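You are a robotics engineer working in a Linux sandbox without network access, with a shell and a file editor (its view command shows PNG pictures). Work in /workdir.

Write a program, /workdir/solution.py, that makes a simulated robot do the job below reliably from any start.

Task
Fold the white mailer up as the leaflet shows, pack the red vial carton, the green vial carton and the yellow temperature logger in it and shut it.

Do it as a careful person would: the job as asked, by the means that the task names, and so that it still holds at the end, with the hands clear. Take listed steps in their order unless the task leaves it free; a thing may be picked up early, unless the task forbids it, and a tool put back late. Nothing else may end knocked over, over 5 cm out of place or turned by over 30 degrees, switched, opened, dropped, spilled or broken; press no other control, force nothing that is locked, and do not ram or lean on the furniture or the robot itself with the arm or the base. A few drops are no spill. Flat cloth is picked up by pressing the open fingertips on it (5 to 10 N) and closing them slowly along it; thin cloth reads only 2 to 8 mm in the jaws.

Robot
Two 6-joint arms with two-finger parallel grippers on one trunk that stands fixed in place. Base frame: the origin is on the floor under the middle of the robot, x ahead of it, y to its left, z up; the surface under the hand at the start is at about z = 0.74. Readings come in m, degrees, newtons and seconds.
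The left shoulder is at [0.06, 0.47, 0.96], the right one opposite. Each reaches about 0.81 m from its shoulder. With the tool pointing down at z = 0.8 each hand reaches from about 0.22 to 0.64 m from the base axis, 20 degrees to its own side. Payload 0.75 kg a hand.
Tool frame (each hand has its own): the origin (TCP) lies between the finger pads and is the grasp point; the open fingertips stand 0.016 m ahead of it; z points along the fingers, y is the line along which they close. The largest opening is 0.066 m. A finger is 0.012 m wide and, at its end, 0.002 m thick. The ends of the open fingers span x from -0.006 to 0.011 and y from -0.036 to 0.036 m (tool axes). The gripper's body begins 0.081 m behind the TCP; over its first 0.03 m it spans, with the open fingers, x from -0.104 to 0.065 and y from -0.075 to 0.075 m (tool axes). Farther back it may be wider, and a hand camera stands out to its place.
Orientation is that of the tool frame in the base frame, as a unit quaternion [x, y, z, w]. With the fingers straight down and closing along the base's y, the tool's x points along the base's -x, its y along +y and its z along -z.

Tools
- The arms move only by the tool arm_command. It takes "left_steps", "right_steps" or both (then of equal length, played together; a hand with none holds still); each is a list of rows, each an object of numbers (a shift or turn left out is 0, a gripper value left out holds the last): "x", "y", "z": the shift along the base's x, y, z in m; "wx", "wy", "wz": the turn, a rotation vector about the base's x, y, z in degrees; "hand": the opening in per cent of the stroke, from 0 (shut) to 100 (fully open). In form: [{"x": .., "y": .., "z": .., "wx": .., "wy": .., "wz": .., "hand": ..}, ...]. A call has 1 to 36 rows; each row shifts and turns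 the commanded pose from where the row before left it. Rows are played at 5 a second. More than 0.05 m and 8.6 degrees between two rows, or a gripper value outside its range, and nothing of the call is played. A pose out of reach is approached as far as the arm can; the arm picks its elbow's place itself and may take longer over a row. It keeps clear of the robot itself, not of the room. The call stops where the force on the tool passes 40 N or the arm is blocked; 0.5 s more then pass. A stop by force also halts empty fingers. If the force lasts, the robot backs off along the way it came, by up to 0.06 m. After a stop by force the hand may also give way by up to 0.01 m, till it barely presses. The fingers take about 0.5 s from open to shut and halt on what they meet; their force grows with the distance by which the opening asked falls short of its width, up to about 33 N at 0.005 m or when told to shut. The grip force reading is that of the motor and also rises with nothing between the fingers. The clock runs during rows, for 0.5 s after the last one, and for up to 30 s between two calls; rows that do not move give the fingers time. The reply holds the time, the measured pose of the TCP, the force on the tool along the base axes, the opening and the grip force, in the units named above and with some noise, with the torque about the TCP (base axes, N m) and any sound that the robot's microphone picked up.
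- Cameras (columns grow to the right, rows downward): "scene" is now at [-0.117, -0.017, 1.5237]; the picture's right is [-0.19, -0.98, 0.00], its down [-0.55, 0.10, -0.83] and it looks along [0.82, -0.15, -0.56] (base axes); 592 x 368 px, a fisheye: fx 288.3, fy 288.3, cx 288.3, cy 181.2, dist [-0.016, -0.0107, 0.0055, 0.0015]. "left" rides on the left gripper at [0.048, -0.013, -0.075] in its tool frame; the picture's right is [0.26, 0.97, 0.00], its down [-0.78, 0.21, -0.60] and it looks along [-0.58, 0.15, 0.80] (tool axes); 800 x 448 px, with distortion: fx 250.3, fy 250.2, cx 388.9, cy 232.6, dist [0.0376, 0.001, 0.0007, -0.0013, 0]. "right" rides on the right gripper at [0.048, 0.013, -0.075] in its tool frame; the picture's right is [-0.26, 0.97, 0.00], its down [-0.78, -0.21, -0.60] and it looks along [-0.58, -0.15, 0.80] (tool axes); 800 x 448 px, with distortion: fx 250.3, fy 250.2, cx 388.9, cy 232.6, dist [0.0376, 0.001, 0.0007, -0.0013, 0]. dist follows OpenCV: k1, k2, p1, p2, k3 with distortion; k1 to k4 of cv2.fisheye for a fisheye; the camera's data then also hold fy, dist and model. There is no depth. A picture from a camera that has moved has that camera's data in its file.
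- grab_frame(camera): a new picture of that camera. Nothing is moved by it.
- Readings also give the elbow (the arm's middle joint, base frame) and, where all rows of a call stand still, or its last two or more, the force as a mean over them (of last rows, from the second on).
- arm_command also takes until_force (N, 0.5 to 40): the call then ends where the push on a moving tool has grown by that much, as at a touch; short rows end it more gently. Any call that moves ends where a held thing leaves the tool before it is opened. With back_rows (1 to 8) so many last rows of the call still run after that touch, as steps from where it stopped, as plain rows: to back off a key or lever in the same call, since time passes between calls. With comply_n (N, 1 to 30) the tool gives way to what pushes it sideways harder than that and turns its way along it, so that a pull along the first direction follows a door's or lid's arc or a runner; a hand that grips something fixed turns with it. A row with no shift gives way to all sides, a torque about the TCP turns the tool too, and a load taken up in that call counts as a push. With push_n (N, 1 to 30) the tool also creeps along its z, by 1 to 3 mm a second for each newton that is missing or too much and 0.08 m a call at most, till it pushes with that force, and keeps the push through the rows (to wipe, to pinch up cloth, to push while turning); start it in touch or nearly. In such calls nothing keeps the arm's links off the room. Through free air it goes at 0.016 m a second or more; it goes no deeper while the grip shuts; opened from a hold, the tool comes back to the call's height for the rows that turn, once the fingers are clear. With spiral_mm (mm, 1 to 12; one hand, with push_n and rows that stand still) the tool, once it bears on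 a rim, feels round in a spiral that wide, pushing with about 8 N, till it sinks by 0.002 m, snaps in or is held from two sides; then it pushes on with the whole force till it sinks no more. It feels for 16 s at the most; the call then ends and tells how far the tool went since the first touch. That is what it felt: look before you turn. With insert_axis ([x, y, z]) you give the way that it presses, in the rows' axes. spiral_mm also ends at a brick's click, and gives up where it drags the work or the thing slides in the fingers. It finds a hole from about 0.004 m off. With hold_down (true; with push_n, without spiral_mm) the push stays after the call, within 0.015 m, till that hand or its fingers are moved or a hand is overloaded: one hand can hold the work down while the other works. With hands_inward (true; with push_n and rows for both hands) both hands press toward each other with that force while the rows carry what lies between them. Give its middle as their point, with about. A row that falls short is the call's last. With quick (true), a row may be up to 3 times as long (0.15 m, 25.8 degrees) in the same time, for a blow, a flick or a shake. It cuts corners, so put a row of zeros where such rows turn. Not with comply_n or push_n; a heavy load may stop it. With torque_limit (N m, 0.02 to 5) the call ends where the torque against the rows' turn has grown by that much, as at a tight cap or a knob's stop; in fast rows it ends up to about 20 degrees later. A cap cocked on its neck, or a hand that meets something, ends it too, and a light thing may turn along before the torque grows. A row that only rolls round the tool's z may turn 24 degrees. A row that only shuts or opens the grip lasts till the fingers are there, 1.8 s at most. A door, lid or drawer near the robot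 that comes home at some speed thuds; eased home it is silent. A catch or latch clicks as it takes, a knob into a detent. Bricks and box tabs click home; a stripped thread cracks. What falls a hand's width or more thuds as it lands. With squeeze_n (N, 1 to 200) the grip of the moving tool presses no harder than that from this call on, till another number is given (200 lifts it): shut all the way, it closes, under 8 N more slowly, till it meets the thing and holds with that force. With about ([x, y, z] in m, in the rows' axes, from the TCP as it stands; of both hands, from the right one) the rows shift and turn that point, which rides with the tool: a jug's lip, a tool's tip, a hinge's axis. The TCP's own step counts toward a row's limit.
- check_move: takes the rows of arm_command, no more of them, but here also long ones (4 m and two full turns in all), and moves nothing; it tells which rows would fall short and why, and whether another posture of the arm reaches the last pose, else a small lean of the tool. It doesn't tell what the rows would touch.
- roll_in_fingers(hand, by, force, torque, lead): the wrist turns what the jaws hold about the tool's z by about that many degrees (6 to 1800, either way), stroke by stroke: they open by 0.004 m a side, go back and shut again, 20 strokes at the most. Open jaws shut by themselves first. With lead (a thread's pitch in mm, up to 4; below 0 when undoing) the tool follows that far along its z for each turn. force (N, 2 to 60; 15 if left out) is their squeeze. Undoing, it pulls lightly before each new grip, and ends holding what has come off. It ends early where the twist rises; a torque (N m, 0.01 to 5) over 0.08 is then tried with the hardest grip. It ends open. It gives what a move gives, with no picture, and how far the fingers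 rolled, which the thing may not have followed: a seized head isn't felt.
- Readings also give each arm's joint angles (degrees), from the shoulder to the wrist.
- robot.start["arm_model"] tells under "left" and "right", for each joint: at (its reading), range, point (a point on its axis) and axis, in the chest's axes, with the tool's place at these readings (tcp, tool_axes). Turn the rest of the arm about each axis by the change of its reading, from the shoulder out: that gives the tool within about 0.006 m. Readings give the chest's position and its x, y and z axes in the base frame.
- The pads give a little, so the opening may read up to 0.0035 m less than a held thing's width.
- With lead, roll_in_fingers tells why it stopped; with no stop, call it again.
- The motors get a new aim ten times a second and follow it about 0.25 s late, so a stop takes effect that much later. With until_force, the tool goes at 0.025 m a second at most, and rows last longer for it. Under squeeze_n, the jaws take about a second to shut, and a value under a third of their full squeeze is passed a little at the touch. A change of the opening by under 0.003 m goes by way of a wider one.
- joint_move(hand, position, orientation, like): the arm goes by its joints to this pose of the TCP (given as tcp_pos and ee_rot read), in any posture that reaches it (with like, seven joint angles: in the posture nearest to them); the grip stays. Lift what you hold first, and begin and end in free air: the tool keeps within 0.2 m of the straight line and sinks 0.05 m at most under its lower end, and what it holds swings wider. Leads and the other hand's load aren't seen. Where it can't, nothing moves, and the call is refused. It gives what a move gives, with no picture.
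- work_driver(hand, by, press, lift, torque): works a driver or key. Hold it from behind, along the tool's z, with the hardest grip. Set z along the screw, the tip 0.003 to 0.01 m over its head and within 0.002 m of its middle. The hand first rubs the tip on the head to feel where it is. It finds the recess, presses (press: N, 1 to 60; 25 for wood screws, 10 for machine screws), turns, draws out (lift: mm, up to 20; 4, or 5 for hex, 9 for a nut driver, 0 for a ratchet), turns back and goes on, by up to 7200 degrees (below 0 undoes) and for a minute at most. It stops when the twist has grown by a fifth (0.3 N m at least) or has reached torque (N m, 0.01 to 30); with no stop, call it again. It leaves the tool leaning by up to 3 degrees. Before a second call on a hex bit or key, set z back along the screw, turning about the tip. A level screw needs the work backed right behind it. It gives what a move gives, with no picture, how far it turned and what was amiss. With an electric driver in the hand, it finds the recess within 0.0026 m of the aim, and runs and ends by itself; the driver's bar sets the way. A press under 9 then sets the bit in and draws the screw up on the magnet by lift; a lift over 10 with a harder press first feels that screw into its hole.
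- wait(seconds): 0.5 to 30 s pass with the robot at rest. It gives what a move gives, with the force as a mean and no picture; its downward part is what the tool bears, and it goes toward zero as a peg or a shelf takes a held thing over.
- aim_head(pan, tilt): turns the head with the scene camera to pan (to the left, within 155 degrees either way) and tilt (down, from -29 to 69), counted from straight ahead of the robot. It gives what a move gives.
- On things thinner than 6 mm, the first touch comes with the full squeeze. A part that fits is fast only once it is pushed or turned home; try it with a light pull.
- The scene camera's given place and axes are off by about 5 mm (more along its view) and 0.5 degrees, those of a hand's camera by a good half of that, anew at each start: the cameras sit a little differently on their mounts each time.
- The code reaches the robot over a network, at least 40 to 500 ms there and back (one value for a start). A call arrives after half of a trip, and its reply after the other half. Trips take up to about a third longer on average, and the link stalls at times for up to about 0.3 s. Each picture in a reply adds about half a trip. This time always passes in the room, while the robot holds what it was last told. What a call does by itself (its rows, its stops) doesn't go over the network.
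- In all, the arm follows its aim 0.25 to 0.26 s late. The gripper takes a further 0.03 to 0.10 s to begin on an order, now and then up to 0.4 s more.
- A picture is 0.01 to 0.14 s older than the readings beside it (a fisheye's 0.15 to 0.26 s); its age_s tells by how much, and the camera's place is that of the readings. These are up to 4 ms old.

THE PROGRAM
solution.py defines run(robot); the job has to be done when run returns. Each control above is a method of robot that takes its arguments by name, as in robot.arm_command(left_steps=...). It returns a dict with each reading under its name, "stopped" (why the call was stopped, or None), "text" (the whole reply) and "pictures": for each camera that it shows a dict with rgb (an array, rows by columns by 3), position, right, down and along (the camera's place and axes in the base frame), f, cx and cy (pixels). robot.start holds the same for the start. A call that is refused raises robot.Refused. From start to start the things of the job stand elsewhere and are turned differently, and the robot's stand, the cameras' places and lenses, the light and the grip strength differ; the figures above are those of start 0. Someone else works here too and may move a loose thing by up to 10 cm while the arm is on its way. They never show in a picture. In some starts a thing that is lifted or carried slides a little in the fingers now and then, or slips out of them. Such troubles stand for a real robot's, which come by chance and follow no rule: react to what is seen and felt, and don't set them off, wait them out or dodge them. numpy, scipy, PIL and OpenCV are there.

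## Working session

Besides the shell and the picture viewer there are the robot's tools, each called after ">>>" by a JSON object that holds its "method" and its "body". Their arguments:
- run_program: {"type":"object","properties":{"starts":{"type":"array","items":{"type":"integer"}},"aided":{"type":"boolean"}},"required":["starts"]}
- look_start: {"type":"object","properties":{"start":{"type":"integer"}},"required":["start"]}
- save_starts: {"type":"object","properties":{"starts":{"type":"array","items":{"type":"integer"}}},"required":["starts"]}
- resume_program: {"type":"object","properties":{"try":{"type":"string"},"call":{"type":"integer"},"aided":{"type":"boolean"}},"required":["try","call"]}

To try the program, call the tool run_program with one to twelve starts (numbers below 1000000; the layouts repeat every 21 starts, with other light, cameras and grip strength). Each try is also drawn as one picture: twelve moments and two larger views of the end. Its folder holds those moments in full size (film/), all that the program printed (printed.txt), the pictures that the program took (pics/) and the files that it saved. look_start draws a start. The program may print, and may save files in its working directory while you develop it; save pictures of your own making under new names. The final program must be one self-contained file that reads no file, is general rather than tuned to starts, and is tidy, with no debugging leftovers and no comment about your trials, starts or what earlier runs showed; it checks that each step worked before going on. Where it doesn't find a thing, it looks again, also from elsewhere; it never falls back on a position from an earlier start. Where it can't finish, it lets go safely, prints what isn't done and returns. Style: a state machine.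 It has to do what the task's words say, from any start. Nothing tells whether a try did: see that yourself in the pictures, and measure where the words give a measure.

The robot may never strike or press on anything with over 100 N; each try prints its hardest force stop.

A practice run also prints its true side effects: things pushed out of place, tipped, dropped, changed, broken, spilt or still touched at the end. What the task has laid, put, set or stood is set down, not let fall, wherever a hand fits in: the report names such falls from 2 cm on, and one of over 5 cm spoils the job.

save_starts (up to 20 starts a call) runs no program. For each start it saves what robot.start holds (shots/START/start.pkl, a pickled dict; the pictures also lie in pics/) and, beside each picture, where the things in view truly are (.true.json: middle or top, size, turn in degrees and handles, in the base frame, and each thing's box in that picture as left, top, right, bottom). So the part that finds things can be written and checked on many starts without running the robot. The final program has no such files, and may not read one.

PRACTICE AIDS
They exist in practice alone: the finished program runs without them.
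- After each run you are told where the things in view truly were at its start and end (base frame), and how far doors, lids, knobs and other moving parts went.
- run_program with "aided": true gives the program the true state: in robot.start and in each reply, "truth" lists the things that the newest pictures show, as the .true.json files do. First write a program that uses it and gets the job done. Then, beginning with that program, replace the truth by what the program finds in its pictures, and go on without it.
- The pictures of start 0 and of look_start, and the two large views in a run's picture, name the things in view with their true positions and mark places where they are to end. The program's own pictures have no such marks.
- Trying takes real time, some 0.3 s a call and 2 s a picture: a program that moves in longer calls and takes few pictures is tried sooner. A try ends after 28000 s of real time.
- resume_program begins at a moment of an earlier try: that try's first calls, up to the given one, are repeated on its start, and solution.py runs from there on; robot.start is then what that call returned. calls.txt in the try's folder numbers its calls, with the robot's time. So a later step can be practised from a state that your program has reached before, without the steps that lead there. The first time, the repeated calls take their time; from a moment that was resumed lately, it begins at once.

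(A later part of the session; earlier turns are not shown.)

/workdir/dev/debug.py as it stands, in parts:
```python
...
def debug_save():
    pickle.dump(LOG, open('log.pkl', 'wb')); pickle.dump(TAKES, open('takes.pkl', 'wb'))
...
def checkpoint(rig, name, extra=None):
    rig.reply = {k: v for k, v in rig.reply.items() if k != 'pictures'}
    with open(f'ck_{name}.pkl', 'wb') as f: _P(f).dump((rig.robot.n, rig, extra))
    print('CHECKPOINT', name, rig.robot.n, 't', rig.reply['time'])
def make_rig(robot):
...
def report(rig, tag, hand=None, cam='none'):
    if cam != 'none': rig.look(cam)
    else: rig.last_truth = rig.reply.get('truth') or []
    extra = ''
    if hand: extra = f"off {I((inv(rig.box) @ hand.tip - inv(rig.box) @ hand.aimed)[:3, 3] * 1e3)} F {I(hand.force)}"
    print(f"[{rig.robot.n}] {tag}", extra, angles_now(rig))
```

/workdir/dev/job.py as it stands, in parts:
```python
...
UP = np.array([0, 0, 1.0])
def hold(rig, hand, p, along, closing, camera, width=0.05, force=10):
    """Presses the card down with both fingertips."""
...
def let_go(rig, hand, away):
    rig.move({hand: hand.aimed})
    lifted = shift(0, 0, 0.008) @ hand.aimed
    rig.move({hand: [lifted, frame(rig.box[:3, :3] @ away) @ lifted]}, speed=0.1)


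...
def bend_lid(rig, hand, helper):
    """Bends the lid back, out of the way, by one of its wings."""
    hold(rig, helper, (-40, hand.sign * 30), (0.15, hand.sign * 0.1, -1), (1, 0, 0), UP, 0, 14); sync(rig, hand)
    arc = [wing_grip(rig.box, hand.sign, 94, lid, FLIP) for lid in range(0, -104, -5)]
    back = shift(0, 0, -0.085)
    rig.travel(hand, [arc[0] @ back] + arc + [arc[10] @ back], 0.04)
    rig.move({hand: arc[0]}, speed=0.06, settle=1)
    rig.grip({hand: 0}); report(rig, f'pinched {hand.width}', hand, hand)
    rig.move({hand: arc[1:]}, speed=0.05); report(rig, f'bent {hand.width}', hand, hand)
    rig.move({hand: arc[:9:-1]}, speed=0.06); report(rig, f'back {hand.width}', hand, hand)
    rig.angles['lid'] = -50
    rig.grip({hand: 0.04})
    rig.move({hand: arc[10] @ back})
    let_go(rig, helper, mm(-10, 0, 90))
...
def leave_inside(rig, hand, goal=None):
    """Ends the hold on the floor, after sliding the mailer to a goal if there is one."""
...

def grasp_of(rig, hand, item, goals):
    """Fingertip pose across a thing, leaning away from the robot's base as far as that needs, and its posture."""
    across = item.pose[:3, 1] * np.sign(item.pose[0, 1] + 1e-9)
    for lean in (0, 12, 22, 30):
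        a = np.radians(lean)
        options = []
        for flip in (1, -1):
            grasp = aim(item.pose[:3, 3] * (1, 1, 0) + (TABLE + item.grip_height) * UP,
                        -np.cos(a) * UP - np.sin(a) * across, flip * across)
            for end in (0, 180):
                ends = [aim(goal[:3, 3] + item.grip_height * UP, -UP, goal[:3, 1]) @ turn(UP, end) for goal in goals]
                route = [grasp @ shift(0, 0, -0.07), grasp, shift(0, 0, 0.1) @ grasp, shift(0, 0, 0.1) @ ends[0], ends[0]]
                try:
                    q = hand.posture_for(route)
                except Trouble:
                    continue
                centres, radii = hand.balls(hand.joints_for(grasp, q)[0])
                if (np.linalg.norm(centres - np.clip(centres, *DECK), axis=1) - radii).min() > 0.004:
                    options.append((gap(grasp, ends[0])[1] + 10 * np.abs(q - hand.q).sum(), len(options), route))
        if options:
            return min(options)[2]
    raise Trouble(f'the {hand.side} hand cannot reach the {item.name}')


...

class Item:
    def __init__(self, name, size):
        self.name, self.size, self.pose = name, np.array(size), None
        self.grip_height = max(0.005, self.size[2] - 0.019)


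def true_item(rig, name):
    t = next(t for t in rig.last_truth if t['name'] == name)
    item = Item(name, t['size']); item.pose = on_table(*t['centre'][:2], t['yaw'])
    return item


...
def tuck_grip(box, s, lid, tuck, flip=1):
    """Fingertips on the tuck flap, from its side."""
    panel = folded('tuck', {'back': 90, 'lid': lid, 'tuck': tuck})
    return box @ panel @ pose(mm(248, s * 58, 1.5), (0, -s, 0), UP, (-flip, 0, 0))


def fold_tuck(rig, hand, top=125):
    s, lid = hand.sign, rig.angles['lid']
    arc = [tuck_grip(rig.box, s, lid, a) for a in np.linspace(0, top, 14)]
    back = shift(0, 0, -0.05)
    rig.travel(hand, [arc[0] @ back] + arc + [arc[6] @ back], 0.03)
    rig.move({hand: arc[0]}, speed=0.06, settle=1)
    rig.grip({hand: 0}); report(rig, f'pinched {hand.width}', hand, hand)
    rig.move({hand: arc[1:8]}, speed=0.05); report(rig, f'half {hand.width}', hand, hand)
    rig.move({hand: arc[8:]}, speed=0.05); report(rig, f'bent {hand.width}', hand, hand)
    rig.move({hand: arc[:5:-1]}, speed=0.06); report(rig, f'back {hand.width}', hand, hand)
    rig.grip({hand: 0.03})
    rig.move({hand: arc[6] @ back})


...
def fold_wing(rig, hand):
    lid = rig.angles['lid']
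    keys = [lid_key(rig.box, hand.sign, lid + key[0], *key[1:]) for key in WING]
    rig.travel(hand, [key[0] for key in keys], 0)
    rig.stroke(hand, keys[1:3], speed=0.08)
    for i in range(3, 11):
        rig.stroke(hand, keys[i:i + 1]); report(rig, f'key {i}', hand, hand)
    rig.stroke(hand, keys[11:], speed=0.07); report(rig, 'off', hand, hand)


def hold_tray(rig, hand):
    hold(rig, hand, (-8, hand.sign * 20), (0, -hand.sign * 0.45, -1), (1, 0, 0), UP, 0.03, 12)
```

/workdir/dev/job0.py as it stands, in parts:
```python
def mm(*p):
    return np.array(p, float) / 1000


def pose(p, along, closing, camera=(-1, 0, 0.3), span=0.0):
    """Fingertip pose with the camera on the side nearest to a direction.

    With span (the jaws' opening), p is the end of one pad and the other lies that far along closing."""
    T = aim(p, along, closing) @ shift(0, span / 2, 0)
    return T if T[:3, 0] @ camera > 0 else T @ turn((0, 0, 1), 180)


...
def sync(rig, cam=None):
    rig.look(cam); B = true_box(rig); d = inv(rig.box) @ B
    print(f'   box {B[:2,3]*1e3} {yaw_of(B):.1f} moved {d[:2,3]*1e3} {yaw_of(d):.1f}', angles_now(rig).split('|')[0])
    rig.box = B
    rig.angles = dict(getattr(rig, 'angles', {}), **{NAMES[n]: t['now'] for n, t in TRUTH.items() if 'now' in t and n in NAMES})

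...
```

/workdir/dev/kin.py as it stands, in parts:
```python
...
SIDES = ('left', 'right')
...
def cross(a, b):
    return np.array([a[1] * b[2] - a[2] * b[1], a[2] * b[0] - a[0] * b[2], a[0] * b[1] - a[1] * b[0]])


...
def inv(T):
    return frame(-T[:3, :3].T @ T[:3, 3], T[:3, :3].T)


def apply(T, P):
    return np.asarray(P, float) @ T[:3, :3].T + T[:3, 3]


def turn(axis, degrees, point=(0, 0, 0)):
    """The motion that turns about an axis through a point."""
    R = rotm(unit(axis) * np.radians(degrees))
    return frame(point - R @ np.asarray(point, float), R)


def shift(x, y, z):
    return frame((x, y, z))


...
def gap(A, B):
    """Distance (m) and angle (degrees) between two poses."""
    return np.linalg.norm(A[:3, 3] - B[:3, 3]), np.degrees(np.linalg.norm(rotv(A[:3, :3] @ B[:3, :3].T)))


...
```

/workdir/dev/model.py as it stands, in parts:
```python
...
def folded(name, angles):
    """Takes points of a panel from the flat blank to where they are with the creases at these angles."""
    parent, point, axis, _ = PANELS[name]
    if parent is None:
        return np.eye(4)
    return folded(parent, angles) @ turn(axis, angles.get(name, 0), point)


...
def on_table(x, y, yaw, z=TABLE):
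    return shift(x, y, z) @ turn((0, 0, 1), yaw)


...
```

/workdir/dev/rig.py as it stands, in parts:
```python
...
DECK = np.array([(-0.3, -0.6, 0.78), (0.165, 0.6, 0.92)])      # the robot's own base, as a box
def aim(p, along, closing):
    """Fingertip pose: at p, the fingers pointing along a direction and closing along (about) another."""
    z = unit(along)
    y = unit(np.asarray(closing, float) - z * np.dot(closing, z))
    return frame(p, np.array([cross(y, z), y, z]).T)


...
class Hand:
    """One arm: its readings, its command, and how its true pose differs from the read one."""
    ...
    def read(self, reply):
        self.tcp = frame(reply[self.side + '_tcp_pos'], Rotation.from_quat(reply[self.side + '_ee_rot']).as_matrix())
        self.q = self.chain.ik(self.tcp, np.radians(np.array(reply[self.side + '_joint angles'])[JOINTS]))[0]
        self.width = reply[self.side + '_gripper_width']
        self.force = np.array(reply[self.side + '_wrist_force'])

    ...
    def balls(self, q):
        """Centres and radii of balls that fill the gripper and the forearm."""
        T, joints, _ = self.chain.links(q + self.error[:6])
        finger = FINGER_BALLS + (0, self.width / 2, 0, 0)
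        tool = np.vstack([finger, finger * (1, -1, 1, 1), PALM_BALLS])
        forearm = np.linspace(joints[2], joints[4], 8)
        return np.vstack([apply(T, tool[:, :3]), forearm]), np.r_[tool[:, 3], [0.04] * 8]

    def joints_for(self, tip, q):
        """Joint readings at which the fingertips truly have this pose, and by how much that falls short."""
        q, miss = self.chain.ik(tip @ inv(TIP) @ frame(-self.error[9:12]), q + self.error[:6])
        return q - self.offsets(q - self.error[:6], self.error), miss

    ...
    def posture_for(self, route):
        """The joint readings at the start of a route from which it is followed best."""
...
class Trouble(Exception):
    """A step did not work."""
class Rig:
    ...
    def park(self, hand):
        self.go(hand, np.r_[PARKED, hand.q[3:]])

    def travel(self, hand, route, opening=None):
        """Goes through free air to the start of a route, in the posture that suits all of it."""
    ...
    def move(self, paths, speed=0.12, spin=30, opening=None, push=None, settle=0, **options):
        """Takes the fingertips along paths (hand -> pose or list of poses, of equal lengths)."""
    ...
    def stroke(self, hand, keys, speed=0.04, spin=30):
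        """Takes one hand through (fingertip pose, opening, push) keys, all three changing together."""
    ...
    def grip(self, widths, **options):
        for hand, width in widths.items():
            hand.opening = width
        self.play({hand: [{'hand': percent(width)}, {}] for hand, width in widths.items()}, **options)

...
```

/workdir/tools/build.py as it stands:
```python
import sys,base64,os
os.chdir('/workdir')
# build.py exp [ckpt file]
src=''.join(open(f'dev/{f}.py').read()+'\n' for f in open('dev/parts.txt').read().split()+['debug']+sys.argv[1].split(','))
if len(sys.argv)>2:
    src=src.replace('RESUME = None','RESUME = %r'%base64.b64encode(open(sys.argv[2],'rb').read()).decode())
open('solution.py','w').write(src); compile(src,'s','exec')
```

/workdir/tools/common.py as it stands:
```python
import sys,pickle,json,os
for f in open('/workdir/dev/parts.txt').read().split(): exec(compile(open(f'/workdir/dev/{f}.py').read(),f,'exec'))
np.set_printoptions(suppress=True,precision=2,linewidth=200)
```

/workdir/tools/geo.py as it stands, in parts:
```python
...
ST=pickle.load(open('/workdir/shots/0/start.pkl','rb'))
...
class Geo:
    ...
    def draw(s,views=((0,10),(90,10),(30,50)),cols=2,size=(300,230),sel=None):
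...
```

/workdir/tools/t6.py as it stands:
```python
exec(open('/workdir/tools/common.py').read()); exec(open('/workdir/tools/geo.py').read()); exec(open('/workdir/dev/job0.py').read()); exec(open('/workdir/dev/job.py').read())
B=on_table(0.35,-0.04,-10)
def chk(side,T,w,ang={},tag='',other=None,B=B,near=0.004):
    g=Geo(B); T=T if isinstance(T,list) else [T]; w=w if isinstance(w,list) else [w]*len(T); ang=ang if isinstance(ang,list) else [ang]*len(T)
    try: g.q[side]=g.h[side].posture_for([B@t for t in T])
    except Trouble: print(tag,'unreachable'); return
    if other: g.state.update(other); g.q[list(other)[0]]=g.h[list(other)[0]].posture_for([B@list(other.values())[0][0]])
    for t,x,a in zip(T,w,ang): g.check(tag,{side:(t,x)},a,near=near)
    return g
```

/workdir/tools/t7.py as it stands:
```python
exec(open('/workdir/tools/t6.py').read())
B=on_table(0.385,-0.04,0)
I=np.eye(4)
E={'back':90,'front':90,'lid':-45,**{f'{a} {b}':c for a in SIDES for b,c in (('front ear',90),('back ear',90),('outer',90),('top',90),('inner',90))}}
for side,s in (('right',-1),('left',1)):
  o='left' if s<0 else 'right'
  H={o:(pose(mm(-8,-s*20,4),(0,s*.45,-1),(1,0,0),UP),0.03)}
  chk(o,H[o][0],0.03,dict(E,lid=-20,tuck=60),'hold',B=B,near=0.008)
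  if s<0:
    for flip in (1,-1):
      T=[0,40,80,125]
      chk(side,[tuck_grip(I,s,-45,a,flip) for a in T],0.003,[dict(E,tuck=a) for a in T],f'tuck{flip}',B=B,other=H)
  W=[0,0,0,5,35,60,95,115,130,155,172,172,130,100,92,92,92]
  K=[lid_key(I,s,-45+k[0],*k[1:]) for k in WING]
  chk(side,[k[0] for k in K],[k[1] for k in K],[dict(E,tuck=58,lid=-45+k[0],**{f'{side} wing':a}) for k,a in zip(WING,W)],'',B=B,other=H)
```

```bash
cd /workdir; python3 - <<'E'
s=open('dev/job.py').read()
s=s.replace("pose(mm(248, s * 58, 1.5), (0, -s, 0), UP, (-flip, 0, 0))","pose(mm(244, s * 58, 1.5), (-0.3, -s, 0), UP, (-flip, 0, 0))")
s=s.replace("hold(rig, hand, (-8, hand.sign * 20), (0, -hand.sign * 0.45, -1), (1, 0, 0), UP, 0.03, 12)","hold(rig, hand, (-10, hand.sign * 5), (0, -hand.sign * 0.25, -1), (1, 0, 0), UP, 0.022, 12)")
open('dev/job.py','w').write(s)
s=open('tools/t7.py').read()
s=s.replace("pose(mm(-8,-s*20,4),(0,s*.45,-1),(1,0,0),UP),0.03","pose(mm(-10,-s*5,4),(0,s*.25,-1),(1,0,0),UP),0.022").replace("H[o][0],0.03,dict(E,lid=-20,tuck=60)","H[o][0],0.022,dict(E,lid=-30,tuck=60,**{o+' wing':90})")
s=s[:s.index("  W=[")]
open('tools/t7.py','w').write(s)
E
python3 tools/t7.py
cat > dev/e4.py <<'E'
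def run(robot):
  try:
    rig,_=make_rig(robot); L,R=rig.left,rig.right
    sync(rig)
    hold_tray(rig,L); sync(rig)
    fold_tuck(rig,R); sync(rig,R)
    checkpoint(rig,'tuck')
    fold_wing(rig,R); sync(rig,R)
    rig.park(R); let_go(rig,L,mm(0,25,110)); rig.park(L); sync(rig)
    checkpoint(rig,'wing')
  finally: debug_save()
E
python3 tools/build.py job0,job,e4 runs/071_start0/ck_tray.pkl
```

```text
hold L q[ 55  55  61  10  53 140] [floor:f-0 -53] [front:f+3 5] [lid:rail -24] [left wing:rail 8]
tuck1 R q[ 18  54  65 -98 -79 109] [tuck:f-0 -21]
tuck1 R q[ 20  42  83 -94 -66  63] [tuck:f-0 -21]
tuck1 R q[ 22  37  99 -76 -58   8] [tuck:f-0 -21]
tuck1 R q[ 24  41 107 -55 -67 -54] [tuck:f-0 -21] [right wing:f+3 1]
tuck-1 R q[ 18  54  67  83  79 107] [tuck:f-0 -21]
tuck-1 R q[20 43 84 87 66 62] [tuck:f-0 -21]
tuck-1 R q[ 22  38  98 104  58   8] [tuck:f-0 -21]
tuck-1 R q[ 24  42 105 124  67 -54] [tuck:f-0 -21] [right wing:f-2 -13]
hold R q[ 50  43  85  14  42 130] [floor:f+0 -53] [front:f-3 5] [lid:rail -24] [right wing:rail 8]
```

>>> {"method": "resume_program", "body": {"try": "071_start0", "call": 505, "aided": true}}

```text
start 0: the program ran to its end; ended at 692 s after 51 calls; force stops 0; side effects: none; picture: runs/072_start0/film.png
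truly, at the start (base frame, m): white mailer middle [0.323, -0.028, 0.741], turned -106.0 degrees; red vial carton middle [0.319, 0.277, 0.756], turned -115.0 degrees; white mailer inside top [0.327, -0.029, 0.743], turned -106.0 degrees; green vial carton middle [0.436, 0.258, 0.756], turned -93.0 degrees; yellow temperature logger middle [0.35, -0.436, 0.749], turned -130.0 degrees; white mailer left wall top middle [0.367, 0.126, 0.741], turned to 0.0 degrees (shut 90.0, open 0.0); white mailer left outer wall middle [0.358, 0.092, 0.741], turned to -0.0 degrees (shut 90.0, open 0.0); white mailer left front ear middle [0.274, 0.105, 0.741], turned to -0.0 degrees (shut 90.0, open 0.0); white mailer left inner wall middle [0.377, 0.159, 0.741], turned to 0.0 degrees (shut 90.0, open 0.0); white mailer right back ear middle [0.372, -0.16, 0.741], turned to 0.0 degrees (shut 90.0, open 0.0); white mailer right outer wall middle [0.288, -0.148, 0.741], turned to -0.0 degrees (shut 90.0, open 0.0); white mailer right wall top middle [0.278, -0.181, 0.741], turned to 0.0 degrees (shut 90.0, open 0.0); white mailer left back ear middle [0.435, 0.058, 0.741], turned to 0.0 degrees (shut 90.0, open 0.0); white mailer right inner wall middle [0.269, -0.214, 0.741], turned to 0.0 degrees (shut 90.0, open 0.0); white mailer back wall middle [0.405, -0.051, 0.741], turned to -0.0 degrees (shut 90.0, open 0.0); white mailer front wall middle [0.241, -0.004, 0.741], turned to 0.0 degrees (shut 90.0, open 0.0)
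truly, at the end (base frame, m): white mailer middle [0.383, -0.037, 0.741], turned -90.0 degrees; red vial carton middle [0.532, 0.365, 0.756], turned -179.0 degrees; white mailer inside top [0.387, -0.037, 0.743], turned -90.0 degrees; green vial carton middle [0.531, 0.296, 0.756], turned -179.0 degrees; yellow temperature logger middle [0.35, -0.436, 0.749], turned -130.0 degrees; white mailer left lid wing middle [0.474, 0.067, 0.844], turned to 8.4 degrees (shut 90.0, open 0.0); white mailer tuck flap middle [0.507, -0.038, 0.905], turned to 56.3 degrees (shut 90.0, open 0.0); white mailer right lid wing middle [0.458, -0.119, 0.858], turned to 91.3 degrees (shut 90.0, open 0.0); white mailer left wall top middle [0.384, 0.053, 0.805], turned to 81.4 degrees (shut 90.0, open 0.0); white mailer lid middle [0.475, -0.038, 0.841], turned to -44.7 degrees (shut 90.0, open 0.0); spare grid tray middle [0.548, 0.68, 0.914], turned -90.0 degrees; white mailer right wall top middle [0.382, -0.127, 0.805], turned to 79.8 degrees (shut 90.0, open 0.0); white mailer left back ear middle [0.414, 0.053, 0.772], turned to 89.5 degrees (shut 90.0, open 0.0); white mailer left outer wall middle [0.384, 0.056, 0.773], turned to 89.6 degrees (shut 90.0, open 0.0); white mailer left inner wall middle [0.384, 0.049, 0.775], turned to 97.9 degrees (shut 90.0, open 0.0); white mailer right inner wall middle [0.382, -0.124, 0.775], turned to 99.4 degrees (shut 90.0, open 0.0)
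truly, parts that move: white mailer left wall top turns from 90 (shut) to 0 (open) degrees: 0 at the start, 0 to 81.4 on the way, 81.4 at the end; white mailer left outer wall turns from 90 (shut) to 0 (open) degrees: -0 at the start, -0 to 89.6 on the way, 89.6 at the end; white mailer left front ear turns from 90 (shut) to 0 (open) degrees: -0 at the start, -0 to 89.5 on the way, 89.5 at the end; white mailer left inner wall turns from 90 (shut) to 0 (open) degrees: 0 at the start, 0 to 98 on the way, 97.9 at the end; white mailer right back ear turns from 90 (shut) to 0 (open) degrees: 0 at the start, 0 to 90.9 on the way, 89.5 at the end; white mailer right outer wall turns from 90 (shut) to 0 (open) degrees: -0 at the start, -0 to 90.4 on the way, 89.6 at the end; white mailer right wall top turns from 90 (shut) to 0 (open) degrees: 0 at the start, 0 to 98.9 on the way, 79.8 at the end; white mailer left back ear turns from 90 (shut) to 0 (open) degrees: 0 at the start, 0 to 89.6 on the way, 89.5 at the end
   box [383.  -36.3] 0.0 moved [0. 0.] 0.0 Lwing=8 Rwall top=80 Rback ear=90 Router=90 Rinner=100 Rfront ear=90 Lwall top=81 lid=-45 
   box [383.1 -36.2] 0.0 moved [0.1 0.1] 0.0 front=91 back=87 Linner=98 Lfront ear=90 Louter=90 Lback ear=90 
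[519] pinched 0.002 off 2,0,-3 F 3,-0,0 lid=-42 | box 383 -36 0 0 t0
[521] half 0.0021 off 1,1,-2 F 11,5,-3 tuck flap=64 lid=-40 | box 383 -36 0 0 t0
[523] bent 0.002 off -0,1,1 F 4,2,6 Rwing=-4 tuck flap=120 lid=-38 | box 383 -36 0 0 t0
[525] back 0.002 off -1,0,-3 F -10,-2,3 tuck flap=56 back=89 Rwing=-1 lid=-42 | box 383 -36 0 0 t0
   box [383.1 -36.6] -0.0 moved [-0.  -0.4] -0.1  
CHECKPOINT tuck 528 t 663.9
[534] key 3 off -0,-1,-9 F 13,1,-8 Rwing=10 | box 383 -37 0 0 t0
[536] key 4 off 2,-3,-6 F 13,0,-8 Rwing=48 | box 383 -37 0 0 t0
[538] key 5 off 2,-3,-6 F 12,1,-8 Rwing=75 lid=-24 | box 383 -37 0 0 t0
[540] key 6 off -1,2,-2 F -10,-6,5 Rwing=107 lid=-29 | box 383 -37 0 0 t0
[542] key 7 off -4,7,1 F -11,-6,5 Rwing=119 lid=-38 | box 383 -37 0 0 t0
[544] key 8 off -4,8,0 F -11,-6,5 Rwing=141 lid=-41 | box 383 -37 0 0 t0
[546] key 9 off -3,4,-1 F -11,-2,5 Rwing=160 | box 383 -37 0 0 t0
[548] key 10 off -3,5,-1 F -11,2,5 Rwing=172 | box 383 -37 0 0 t0
[550] off off -2,0,-6 F 11,4,-8 Rwing=91 | box 383 -37 0 0 t0
   box [382.9 -37.1] -0.5 moved [-0.2 -0.5] -0.5  
   box [383.1 -37.2] -0.5 moved [ 0.2 -0.1] 0.1 lid=-45 
CHECKPOINT wing 556 t 691.3
```

```bash
cd /workdir
python3 - <<'E'
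s=open('dev/job.py').read()
a=s.index('def grasp_of('); b=s.index('class Item')
s=s[:a]+'''def grip_on(place, item, end=0, roll=0):
    """Fingertips across a thing that lies at a place, the camera toward one of its ends."""
    return (place @ turn(UP, end) @ shift(0, 0, item.grip_height) @ turn((1, 0, 0), roll)
            @ pose((0, 0, 0), (0.25, 0, -1), (0, 1, 0), camera=(1, 0, 0)))


def grasp_of(rig, hand, item, goal, ends):
    """The route of the fingertips that takes a thing to a goal, leaning off the robot's base as far as needed."""
    for lean in (0, 12, 22, 30):
        options = []
        for end in (0, 180):
            grasp = grip_on(item.pose, item, end, -lean * np.sign((item.pose @ turn(UP, end))[0, 1]))
            for there in (grip_on(goal, item, other) for other in ends):
                route = [grasp @ shift(0, 0, -0.07), grasp, shift(0, 0, 0.1) @ grasp, shift(0, 0, 0.1) @ there, there]
                try:
                    q = hand.posture_for(route)
                except Trouble:
                    continue
                centres, radii = hand.balls(hand.joints_for(grasp, q)[0])
                if (np.linalg.norm(centres - np.clip(centres, *DECK), axis=1) - radii).min() > 0.004:
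                    options.append((gap(grasp, there)[1] + 10 * np.abs(q - hand.q).sum(), len(options), route))
        if options:
            return min(options)[2]
    raise Trouble(f'the {hand.side} hand cannot reach the {item.name}')


def carry(rig, hand, item, goal, height, ends=(0, 180)):
    above, grasp, _, _, end = route = grasp_of(rig, hand, item, goal, ends)
    rig.travel(hand, route, item.size[1] + 0.02)
    rig.move({hand: grasp}, speed=0.08, settle=1)
    rig.grip({hand: 0}, squeeze_n=15); report(rig, f'grasped {hand.width}', hand, hand)
    rig.move({hand: [shift(0, 0, height) @ grasp, shift(0, 0, height) @ end]}, settle=1)
    rig.move({hand: shift(0, 0, 0.012) @ end}, speed=0.06, settle=2)
    rig.move({hand: end}, speed=0.03); report(rig, f'down {hand.width}', hand, hand)
    rig.grip({hand: item.size[1] + 0.006}, squeeze_n=200)
    rig.move({hand: shift(0, 0, height + 0.03) @ end})
    item.pose = goal


'''+s[b:]
s=s.replace("self.grip_height = max(0.005, self.size[2] - 0.019)","self.grip_height = max(0.005, self.size[2] - 0.017)")
s=s.replace('''    rig.move({hand: arc[1:8]}, speed=0.05); report(rig, f'half {hand.width}', hand, hand)
    rig.move({hand: arc[8:]}, speed=0.05);''','''    rig.move({hand: arc[1:]}, speed=0.05);''')
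s=s.replace('''    for i in range(3, 11):
        rig.stroke(hand, keys[i:i + 1]); report(rig, f'key {i}', hand, hand)
''','''    rig.stroke(hand, keys[3:11]); report(rig, 'flat', hand, hand)
''')
s+='''

CORNERS = mm((5.3, 2, 0), (5.3, -2, 0), (-5.3, 2, 0), (-5.3, -2, 0))


def hold_ridge(rig, hand, force=14):
    """Presses two fingertips on the top of a side wall, from outside."""
    s = hand.sign
    at = lambda z: rig.box @ pose(mm(10, s * 88.5, z), (0, -s * 0.92, -0.39), (1, 0, 0), -UP)
    rig.travel(hand, [at(95) @ shift(0, 0, -0.05), at(95), at(70)], 0.055)
    rig.move({hand: [at(85), at(74)]}, speed=0.08, settle=2)
    rig.move({hand: at(71.5)}, speed=0.004, push={hand: -force * UP})


def close_key(box, s, lid, tuck, lean, width=0.05, d=41, v=-15, off=(0, 0, 0)):
    """The front fingertip on the tuck flap's outer face, the other one over the lid."""
    panel = folded('tuck', {'back': 90, 'lid': lid, 'tuck': tuck})
    along = np.interp(lean, (0, 1), (-0.1, 0.5)), -s * np.interp(lean, (0, 1), (0.8, 0.4)), np.interp(lean, (0, 1), (-0.6, -0.77))
    closing = cross((0, 1, 0), along) * -1
    tip = aim((0, 0, 0), along, closing)
    corner = apply(tip, mm(0, -2, 0))
    corner = corner + tip[:3, 0] * 0.0053 * np.tanh(5 * tip[:3, 0] @ panel[:3, 2])
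    p = apply(panel, mm(221.5 + d, s * v, 0)) - corner + mm(*off)
    return box @ pose(p, along, closing, (0, -s, 0), span=width)


CLOSE = [(-45, 56, 0), (-30, 60, 0.05), (-15, 66, 0.15), (0, 73, 0.3), (15, 82, 0.5), (30, 93, 0.75), (42, 103, 1), (52, 110, 1),
         (58, 112, 1), (63, 112, 1)]


def close_lid(rig, hand):
    s = hand.sign
    keys = [close_key(rig.box, s, *key) for key in CLOSE]
    start = [close_key(rig.box, s, *CLOSE[0], off=off) for off in ((20, 0, 60), (20, 0, 0))]
    end = [close_key(rig.box, s, *CLOSE[-1], off=off) for off in ((-16, 0, 2), (-18, 0, -20), (-18, 0, -38))]
    rig.travel(hand, start + keys + end, 0.05)
    rig.move({hand: start[1]}, speed=0.08, settle=1)
    for key, tag in zip(keys + end, CLOSE + [1, 2, 3]):
        rig.move({hand: key}, speed=0.05); report(rig, f'close {tag}', hand, None)
    rig.move({hand: shift(-0.01, 0, 0.08) @ hand.aimed}); report(rig, 'off', hand, hand)
'''
open('dev/job.py','w').write(s)
E
cat > tools/t7.py <<'E'
exec(open('/workdir/tools/t6.py').read())
B=on_table(0.385,-0.04,0)
I=np.eye(4)
E={'back':90,'front':90,'lid':-45,'tuck':56,**{f'{a} {b}':c for a in SIDES for b,c in (('front ear',90),('back ear',90),('outer',90),('top',80),('inner',99),('wing',91))}}
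for side,s in (('right',-1),('left',1)):
  o='left' if s<0 else 'right'
  it=Item('x',(.064,.032,.032)); chk(side,grip_on(shift(.004,s*.04,.003),it),0.038,E,'pack',B=B,near=0.012)
  H={o:(pose(mm(10,-s*88.5,71.5),(0,s*.92,-.39),(1,0,0),-UP),0.055)}
  chk(o,H[o][0],0.055,dict(E,lid=60,tuck=110),'hold',B=B,near=0.004)
  K=[close_key(I,s,*k) for k in CLOSE]+[close_key(I,s,*CLOSE[-1],off=off) for off in ((-16, 0, 2), (-18, 0, -20), (-18, 0, -38))]
  A=[k[:2] for k in CLOSE]+[(66,104),(78,99),(89,90)]
  g=chk(side,K,0.05,[dict(E,lid=a,tuck=b) for a,b in A],'',B=B,other=H,near=0.008)
  for k in K[-5:]: print([apply(k,(0,y,0))*1e3 for y in (-.025,.025)])
g.draw(sel=[0,4,8,12])
E
python3 tools/t7.py
```

```text
pack R q[  55   40   88  -16   45 -114] [right front ear:f+2 7] [right outer:f+2 8] [right top:f+2 3] [right inner:f+2 2] [right wing:cam 6]
hold L q[ 34  40 107 -74 -53  35] [left outer:f+0 2] [left top:f+0 -3] [left inner:f-0 3] [left wing:f-0 3]
 unreachable
[array([-42.55,  19.26,  82.41]), array([ -0.62,  19.26, 109.64])]
[array([-43.47,  19.09,  73.81]), array([ -1.54,  19.09, 101.04])]
[array([-59.47,  19.09,  75.81]), array([-17.54,  19.09, 103.04])]
[array([-61.47,  19.09,  53.81]), array([-19.54,  19.09,  81.04])]
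[array([-61.47,  19.09,  35.81]), array([-19.54,  19.09,  63.04])]
pack L q[  60   52   64  -14   58 -113] [left front ear:f-2 7] [left outer:f-2 8] [left top:f-2 3] [left inner:f-2 2] [left wing:cam 6]
hold R q[ 23  37 116 -80 -59  29] [right outer:f+0 2] [right top:f+0 -3] [right inner:f-0 3] [right wing:f+0 3]
 unreachable
[array([ -0.62, -19.26, 109.64]), array([-42.55, -19.26,  82.41])]
[array([ -1.54, -19.09, 101.04]), array([-43.47, -19.09,  73.81])]
[array([-17.54, -19.09, 103.04]), array([-59.47, -19.09,  75.81])]
[array([-19.54, -19.09,  81.04]), array([-61.47, -19.09,  53.81])]
[array([-19.54, -19.09,  63.04]), array([-61.47, -19.09,  35.81])]Traceback (most recent call last):
  File "/workdir/tools/t7.py", line 14, in <module>
    g.draw(sel=[0,4,8,12])
    ^^^^^^
AttributeError: 'NoneType' object has no attribute 'draw'
```

```bash
cd /workdir; cat > tools/t9.py <<'E'
exec(open('/workdir/tools/t6.py').read())
I=np.eye(4)
for bx in (0.385,0.35):
 B=on_table(bx,-0.04,0)
 for side,s in (('right',-1),('left',1)):
  h=Hand(side,ST); q=np.radians([30,30,100,0,70,90]); print(bx,side)
  K=[close_key(B,s,*CLOSE[0],off=(20,0,60)),close_key(B,s,*CLOSE[0],off=(20,0,0))]+[close_key(B,s,*k) for k in CLOSE[::2]]+[close_key(B,s,*CLOSE[-1],off=(-18,0,-38))]
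  for k in K:
    q,m=h.joints_for(k,q); print('  ',np.degrees(q).round(),round(m*1e3))
E
python3 tools/t9.py
```

```text
0.385 right
   [ 28.  58.  26.  50.  77. 120.] 0
   [ 28.  57.  38.  53.  70. 110.] 0
   [ 29.  51.  50.  55.  66. 106.] 0
   [35. 33. 78. 55. 51. 96.] 0
   [47. 21. 99. 41. 26. 99.] 0
   [ 61.  23. 104. -44.  21. 175.] 22
   [ 61.  27. 105. -54.  18. 175.] 60
   [ 63.  32. 108. -73.  16. 175.] 135
0.385 left
   [ 35.  67.   8.  45.  77. 131.] 43
   [ 35.  70.   8.  46.  74. 127.] 34
   [ 36.  68.  17.  48.  70. 124.] 58
   [ 42.  43.  59.  48.  51. 110.] 0
   [ 53.  31.  81.  27.  29. 118.] 0
   [ 66.  35.  84. -36.  30. 175.] 0
   [ 66.  37.  85. -41.  27. 175.] 20
   [ 68.  41.  88. -53.  23. 175.] 70
0.35 right
   [ 30.  45.  50.  53.  69. 111.] 0
   [ 30.  48.  57.  56.  63. 103.] 0
   [ 31.  44.  64.  58.  61. 101.] 0
   [37. 28. 87. 57. 47. 93.] 0
   [ 50.  17. 105.  41.  22. 101.] 0
   [ 66.  21. 108. -50.  22. 175.] 55
   [ 66.  24. 109. -60.  19. 175.] 93
   [ 68.  30. 111. -76.  18. 175.] 158
0.35 left
   [ 36.  70.   2.  44.  84. 139.] 8
   [ 36.  70.   2.  46.  79. 134.] 57
   [ 38.  70.   2.  44.  90. 146.] 74
   [ 44.  70.   2.  37. 112. 159.] 173
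   [ 57.  70.   2.  12. 126. 151.] 222
   [ 69.  70.   2. -24. 126. 133.] 208
   [ 69.  70.   2. -24. 126. 133.] 215
   [ 71.  70.   2. -25. 126. 136.] 233
```

```bash
cd /workdir; python3 - <<'E'
s=open('dev/job.py').read()
s=s.replace("along = np.interp(lean, (0, 1), (-0.1, 0.5)), -s * np.interp(lean, (0, 1), (0.8, 0.4)), np.interp(lean, (0, 1), (-0.6, -0.77))",
"along = (-0.05 + 0.43 * lean, -s * (0.85 - 0.08 * lean), -0.52)")
open('dev/job.py','w').write(s)
s=open('tools/t7.py').read()
s=s.replace("(('right',-1),('left',1))","(('right',-1),)")
open('tools/t7.py','w').write(s)
E
python3 tools/t7.py
```

```text
pack R q[  55   40   88  -16   45 -114] [right front ear:f+2 7] [right outer:f+2 8] [right top:f+2 3] [right inner:f+2 2] [right wing:cam 6]
hold L q[ 34  40 107 -74 -53  35] [left outer:f+0 2] [left top:f+0 -3] [left inner:f-0 3] [left wing:f-0 3]
 R q[28 48 59 63 60 94] [tuck:f-0 -16]
 R q[30 40 72 66 55 88] [tuck:f-0 -15]
 R q[33 32 85 70 48 79] [tuck:f-0 -16]
 R q[37 26 97 77 40 66] [tuck:f-0 -17]
 R q[ 42  22 107  92  30  46] [tuck:f-0 -17]
 R q[ 47  21 115 119  23  13] [tuck:f-0 -17]
 R q[ 51  23 118 151  22 -23] [tuck:f-0 -17]
 R q[ 52  26 119 155  25 -27] [tuck:f-0 -18]
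 R q[ 52  28 119 157  27 -29] [lid:rail 7] [tuck:f-0 -18]
 R q[ 52  29 119 158  28 -30] [front:f-0 8] [lid:rail 5] [tuck:f-0 -19]
 R q[ 54  28 121 162  28 -33] [lid:f+0 5]
 R q[ 54  31 121 164  32 -35] [front:f-0 5] [lid:f+0 -28]
 R q[ 54  34 120 165  34 -37] [front:f-0 5] [lid:f+0 -32] [tuck:f-0 8]
[array([-43.98,  18.37,  84.2 ]), array([ -3.61,  18.37, 113.7 ])]
[array([-44.93,  18.36,  75.65]), array([ -4.56,  18.36, 105.15])]
[array([-60.93,  18.36,  77.65]), array([-20.56,  18.36, 107.15])]
[array([-62.93,  18.36,  55.65]), array([-22.56,  18.36,  85.15])]
[array([-62.93,  18.36,  37.65]), array([-22.56,  18.36,  67.15])]
```

View /workdir/v/a.png

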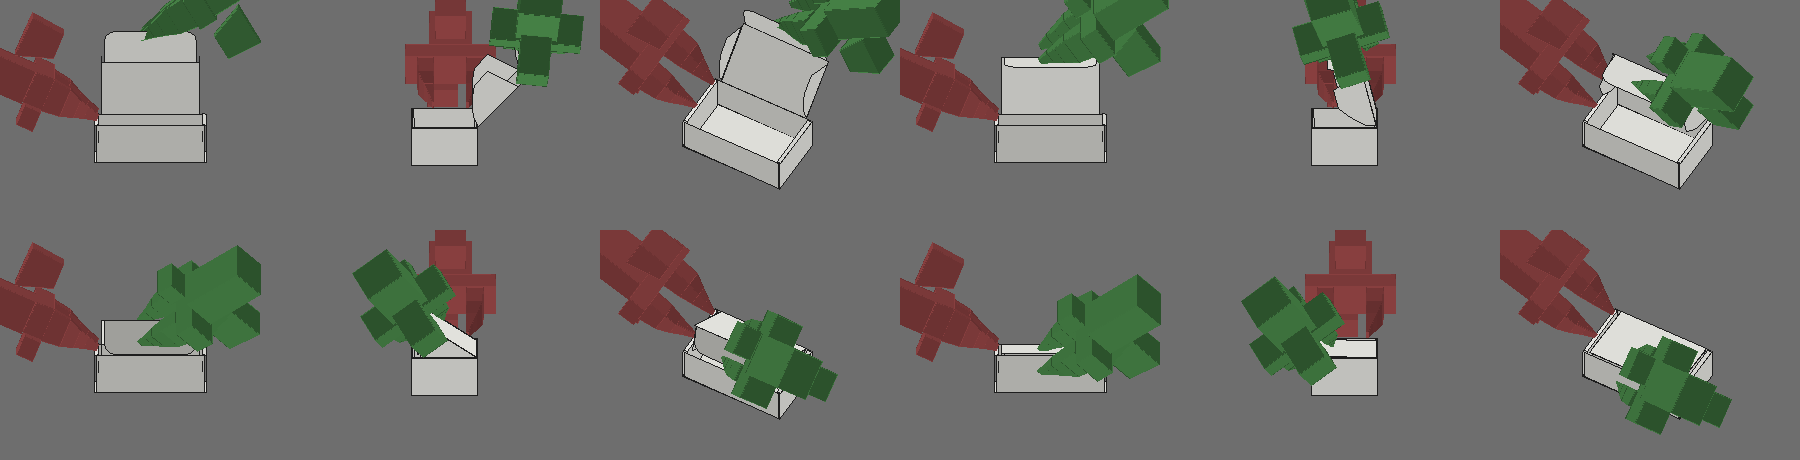

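```bash
cd /workdir; python3 - <<'E'
s=open('dev/job.py').read()
s=s.replace("along = (-0.05 + 0.43 * lean, -s * (0.85 - 0.08 * lean), -0.52)","along = (-0.05 + 0.42 * lean, -s * (0.85 - 0.05 * lean), -0.52 + 0.05 * lean)")
s=s.replace("width=0.05, d=41, v=-15,","width=0.046, d=41, v=0,").replace("rig.travel(hand, start + keys + end, 0.05)","rig.travel(hand, start + keys + end, 0.046)")
open('dev/job.py','w').write(s)
E
cat > dev/e4.py <<'E'
def run(robot):
  try:
    rig,_=make_rig(robot); L,R=rig.left,rig.right
    sync(rig)
    items=[true_item(rig,n) for n in ('yellow temperature logger','green vial carton','red vial carton')]
    hold_tray(rig,R); sync(rig)
    fold_wing(rig,L); sync(rig,L)
    rig.park(L); let_go(rig,R,mm(0,-25,110)); rig.park(R); sync(rig)
    checkpoint(rig,'wings')
    for item,h,v in zip(items,(R,L,L),(0,-39,39)):
        carry(rig,h,item,rig.box@shift(0.004,v/1000,0.003),0.09,(0,)); rig.park(h); sync(rig)
    print([(t['name'],apply(inv(rig.box),t['centre'])*1e3,t['yaw']) for t in rig.last_truth if t['name'] in [i.name for i in items]])
    checkpoint(rig,'packed')
    hold_ridge(rig,L); sync(rig,L)
    close_lid(rig,R); rig.park(R); let_go(rig,L,mm(0,60,30)); rig.park(L); sync(rig)
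    checkpoint(rig,'shut')
  finally: debug_save()
E
python3 tools/build.py job0,job,e4 runs/072_start0/ck_wing.pkl
```

```text
(no output)
```

>>> {"method": "resume_program", "body": {"try": "072_start0", "call": 556, "aided": true}}

```text
start 0: the program crashed; ended at 754 s after 40 calls; force stops 0; side effects: none; picture: runs/073_start0/film.png
truly, at the start (base frame, m): white mailer middle [0.323, -0.028, 0.741], turned -106.0 degrees; red vial carton middle [0.319, 0.277, 0.756], turned -115.0 degrees; white mailer inside top [0.327, -0.029, 0.743], turned -106.0 degrees; green vial carton middle [0.436, 0.258, 0.756], turned -93.0 degrees; yellow temperature logger middle [0.35, -0.436, 0.749], turned -130.0 degrees; white mailer left wall top middle [0.367, 0.126, 0.741], turned to 0.0 degrees (shut 90.0, open 0.0); white mailer left outer wall middle [0.358, 0.092, 0.741], turned to -0.0 degrees (shut 90.0, open 0.0); white mailer left front ear middle [0.274, 0.105, 0.741], turned to -0.0 degrees (shut 90.0, open 0.0); white mailer left inner wall middle [0.377, 0.159, 0.741], turned to 0.0 degrees (shut 90.0, open 0.0); white mailer right back ear middle [0.372, -0.16, 0.741], turned to 0.0 degrees (shut 90.0, open 0.0); white mailer right outer wall middle [0.288, -0.148, 0.741], turned to -0.0 degrees (shut 90.0, open 0.0); white mailer right wall top middle [0.278, -0.181, 0.741], turned to 0.0 degrees (shut 90.0, open 0.0); white mailer left back ear middle [0.435, 0.058, 0.741], turned to 0.0 degrees (shut 90.0, open 0.0); white mailer right inner wall middle [0.269, -0.214, 0.741], turned to 0.0 degrees (shut 90.0, open 0.0); white mailer back wall middle [0.405, -0.051, 0.741], turned to -0.0 degrees (shut 90.0, open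 0.0); white mailer front wall middle [0.241, -0.004, 0.741], turned to 0.0 degrees (shut 90.0, open 0.0)
truly, at the end (base frame, m): white mailer middle [0.381, -0.039, 0.741], turned -90.0 degrees; red vial carton middle [0.532, 0.365, 0.756], turned -179.0 degrees; white mailer inside top [0.385, -0.039, 0.743], turned -90.0 degrees; green vial carton middle [0.531, 0.296, 0.756], turned -179.0 degrees; yellow temperature logger middle [0.39, -0.036, 0.752], turned 0.0 degrees; white mailer right lid wing middle [0.46, -0.119, 0.857], turned to 91.5 degrees (shut 90.0, open 0.0); white mailer right wall top middle [0.382, -0.129, 0.805], turned to 79.9 degrees (shut 90.0, open 0.0); white mailer left lid wing middle [0.459, 0.043, 0.857], turned to 92.2 degrees (shut 90.0, open 0.0); white mailer tuck flap middle [0.509, -0.038, 0.902], turned to 56.6 degrees (shut 90.0, open 0.0); white mailer right outer wall middle [0.382, -0.132, 0.773], turned to 89.6 degrees (shut 90.0, open 0.0); white mailer right inner wall middle [0.382, -0.125, 0.775], turned to 99.3 degrees (shut 90.0, open 0.0); white mailer lid middle [0.474, -0.038, 0.84], turned to -48.1 degrees (shut 90.0, open 0.0); white mailer left wall top middle [0.381, 0.052, 0.805], turned to 81.4 degrees (shut 90.0, open 0.0); leaflet middle [0.715, -0.106, 0.873], turned -88.0 degrees; white mailer left outer wall middle [0.381, 0.055, 0.773], turned to 89.6 degrees (shut 90.0, open 0.0); white mailer left inner wall middle [0.381, 0.048, 0.775], turned to 97.9 degrees (shut 90.0, open 0.0)
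truly, parts that move: white mailer left wall top turns from 90 (shut) to 0 (open) degrees: 0 at the start, 0 to 81.4 on the way, 81.4 at the end; white mailer left outer wall turns from 90 (shut) to 0 (open) degrees: -0 at the start, -0 to 89.6 on the way, 89.6 at the end; white mailer left front ear turns from 90 (shut) to 0 (open) degrees: -0 at the start, -0 to -0 on the way, -0 at the end; white mailer left inner wall turns from 90 (shut) to 0 (open) degrees: 0 at the start, 0 to 97.9 on the way, 97.9 at the end; white mailer right back ear turns from 90 (shut) to 0 (open) degrees: 0 at the start, 0 to 0 on the way, 0 at the end; white mailer right outer wall turns from 90 (shut) to 0 (open) degrees: -0 at the start, -0 to 89.6 on the way, 89.6 at the end; white mailer right wall top turns from 90 (shut) to 0 (open) degrees: 0 at the start, 0 to 79.9 on the way, 79.9 at the end; white mailer left back ear turns from 90 (shut) to 0 (open) degrees: 0 at the start, 0 to 89.5 on the way, 89.5 at the end
   box [383.1 -37.2] -0.5 moved [0. 0.] 0.0 Lwing=8 tuck flap=57 Rwing=92 Lwall top=81 lid=-44 Rwall top=80 Lback ear=90 Louter=90 Linner=98 Rinner=99 
   box [382.7 -37.6] -0.2 moved [-0.5 -0.5] 0.2 front=91 back=89 Rfront ear=90 
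[569] flat off -2,-2,-3 F -11,2,5 Lwing=172 Router=90 | box 381 -38 0 0 t0
[571] off off -2,1,-8 F 10,-5,-8 Lwing=92 lid=-48 | box 381 -38 0 0 t0
   box [381.1 -38.3] 0.1 moved [-1.6 -0.6] 0.4  
   box [381.1 -38.6] 0.2 moved [ 0.  -0.4] 0.1  
CHECKPOINT wings 578 t 725.2
[584] grasped 0.0354 off -1,-2,-1 F 1,1,4  | box 381 -39 0 0 t0
[591] down 0.0352 off 1,-1,-1 F -2,-3,6  | box 381 -39 0 0 t0
   box [381.  -38.5] 0.1 moved [-0.1  0.1] -0.1  
Traceback (most recent call last):
  File "solution.py", line 1433, in run
    carry(rig,h,item,rig.box@shift(0.004,v/1000,0.003),0.09,(0,)); rig.park(h); sync(rig)
    ~~~~~^^^^^^^^^^^^^^^^^^^^^^^^^^^^^^^^^^^^^^^^^^^^^^^^^^^^^^^^
  File "solution.py", line 1314, in carry
    above, grasp, _, _, end = route = grasp_of(rig, hand, item, goal, ends)
                                      ~~~~~~~~^^^^^^^^^^^^^^^^^^^^^^^^^^^^^
  File "solution.py", line 1310, in grasp_of
    raise Trouble(f'the {hand.side} hand cannot reach the {item.name}')
<run_path>.Trouble: the left hand cannot reach the green vial carton
```

```bash
cd /workdir; python3 - <<'E'
s=open('dev/job.py').read()
s=s.replace("route = [grasp @ shift(0, 0, -0.07), grasp, shift(0, 0, 0.1) @ grasp, shift(0, 0, 0.1) @ there, there]","route = [grasp @ shift(0, 0, -0.07), grasp, shift(0, 0, 0.085) @ grasp, shift(0, 0, 0.085) @ there, there]")
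open('dev/job.py','w').write(s)
E
cat > dev/e4.py <<'E'
def run(robot):
  try:
    rig,_=make_rig(robot); L,R=rig.left,rig.right
    sync(rig)
    items=[true_item(rig,n) for n in ('yellow temperature logger','green vial carton','red vial carton')]
    hold_tray(rig,L); leave_inside(rig,L,on_table(0.37,0.0,0)); rig.park(L); sync(rig)
    for item,h,v in zip(items,(R,L,L),(0,-41,41)):
        carry(rig,h,item,rig.box@shift(0.004,v/1000,0.003),0.085,(0,)); rig.park(h); sync(rig)
    print([(t['name'],apply(inv(rig.box),t['centre'])*1e3,t['yaw']) for t in rig.last_truth if t['name'] in [i.name for i in items]])
    checkpoint(rig,'packed')
    hold_ridge(rig,L); sync(rig,L)
    close_lid(rig,R); rig.park(R); let_go(rig,L,mm(0,60,30)); rig.park(L); sync(rig)
    checkpoint(rig,'shut')
  finally: debug_save()
E
python3 tools/build.py job0,job,e4 runs/073_start0/ck_wings.pkl
```

```text
(no output)
```

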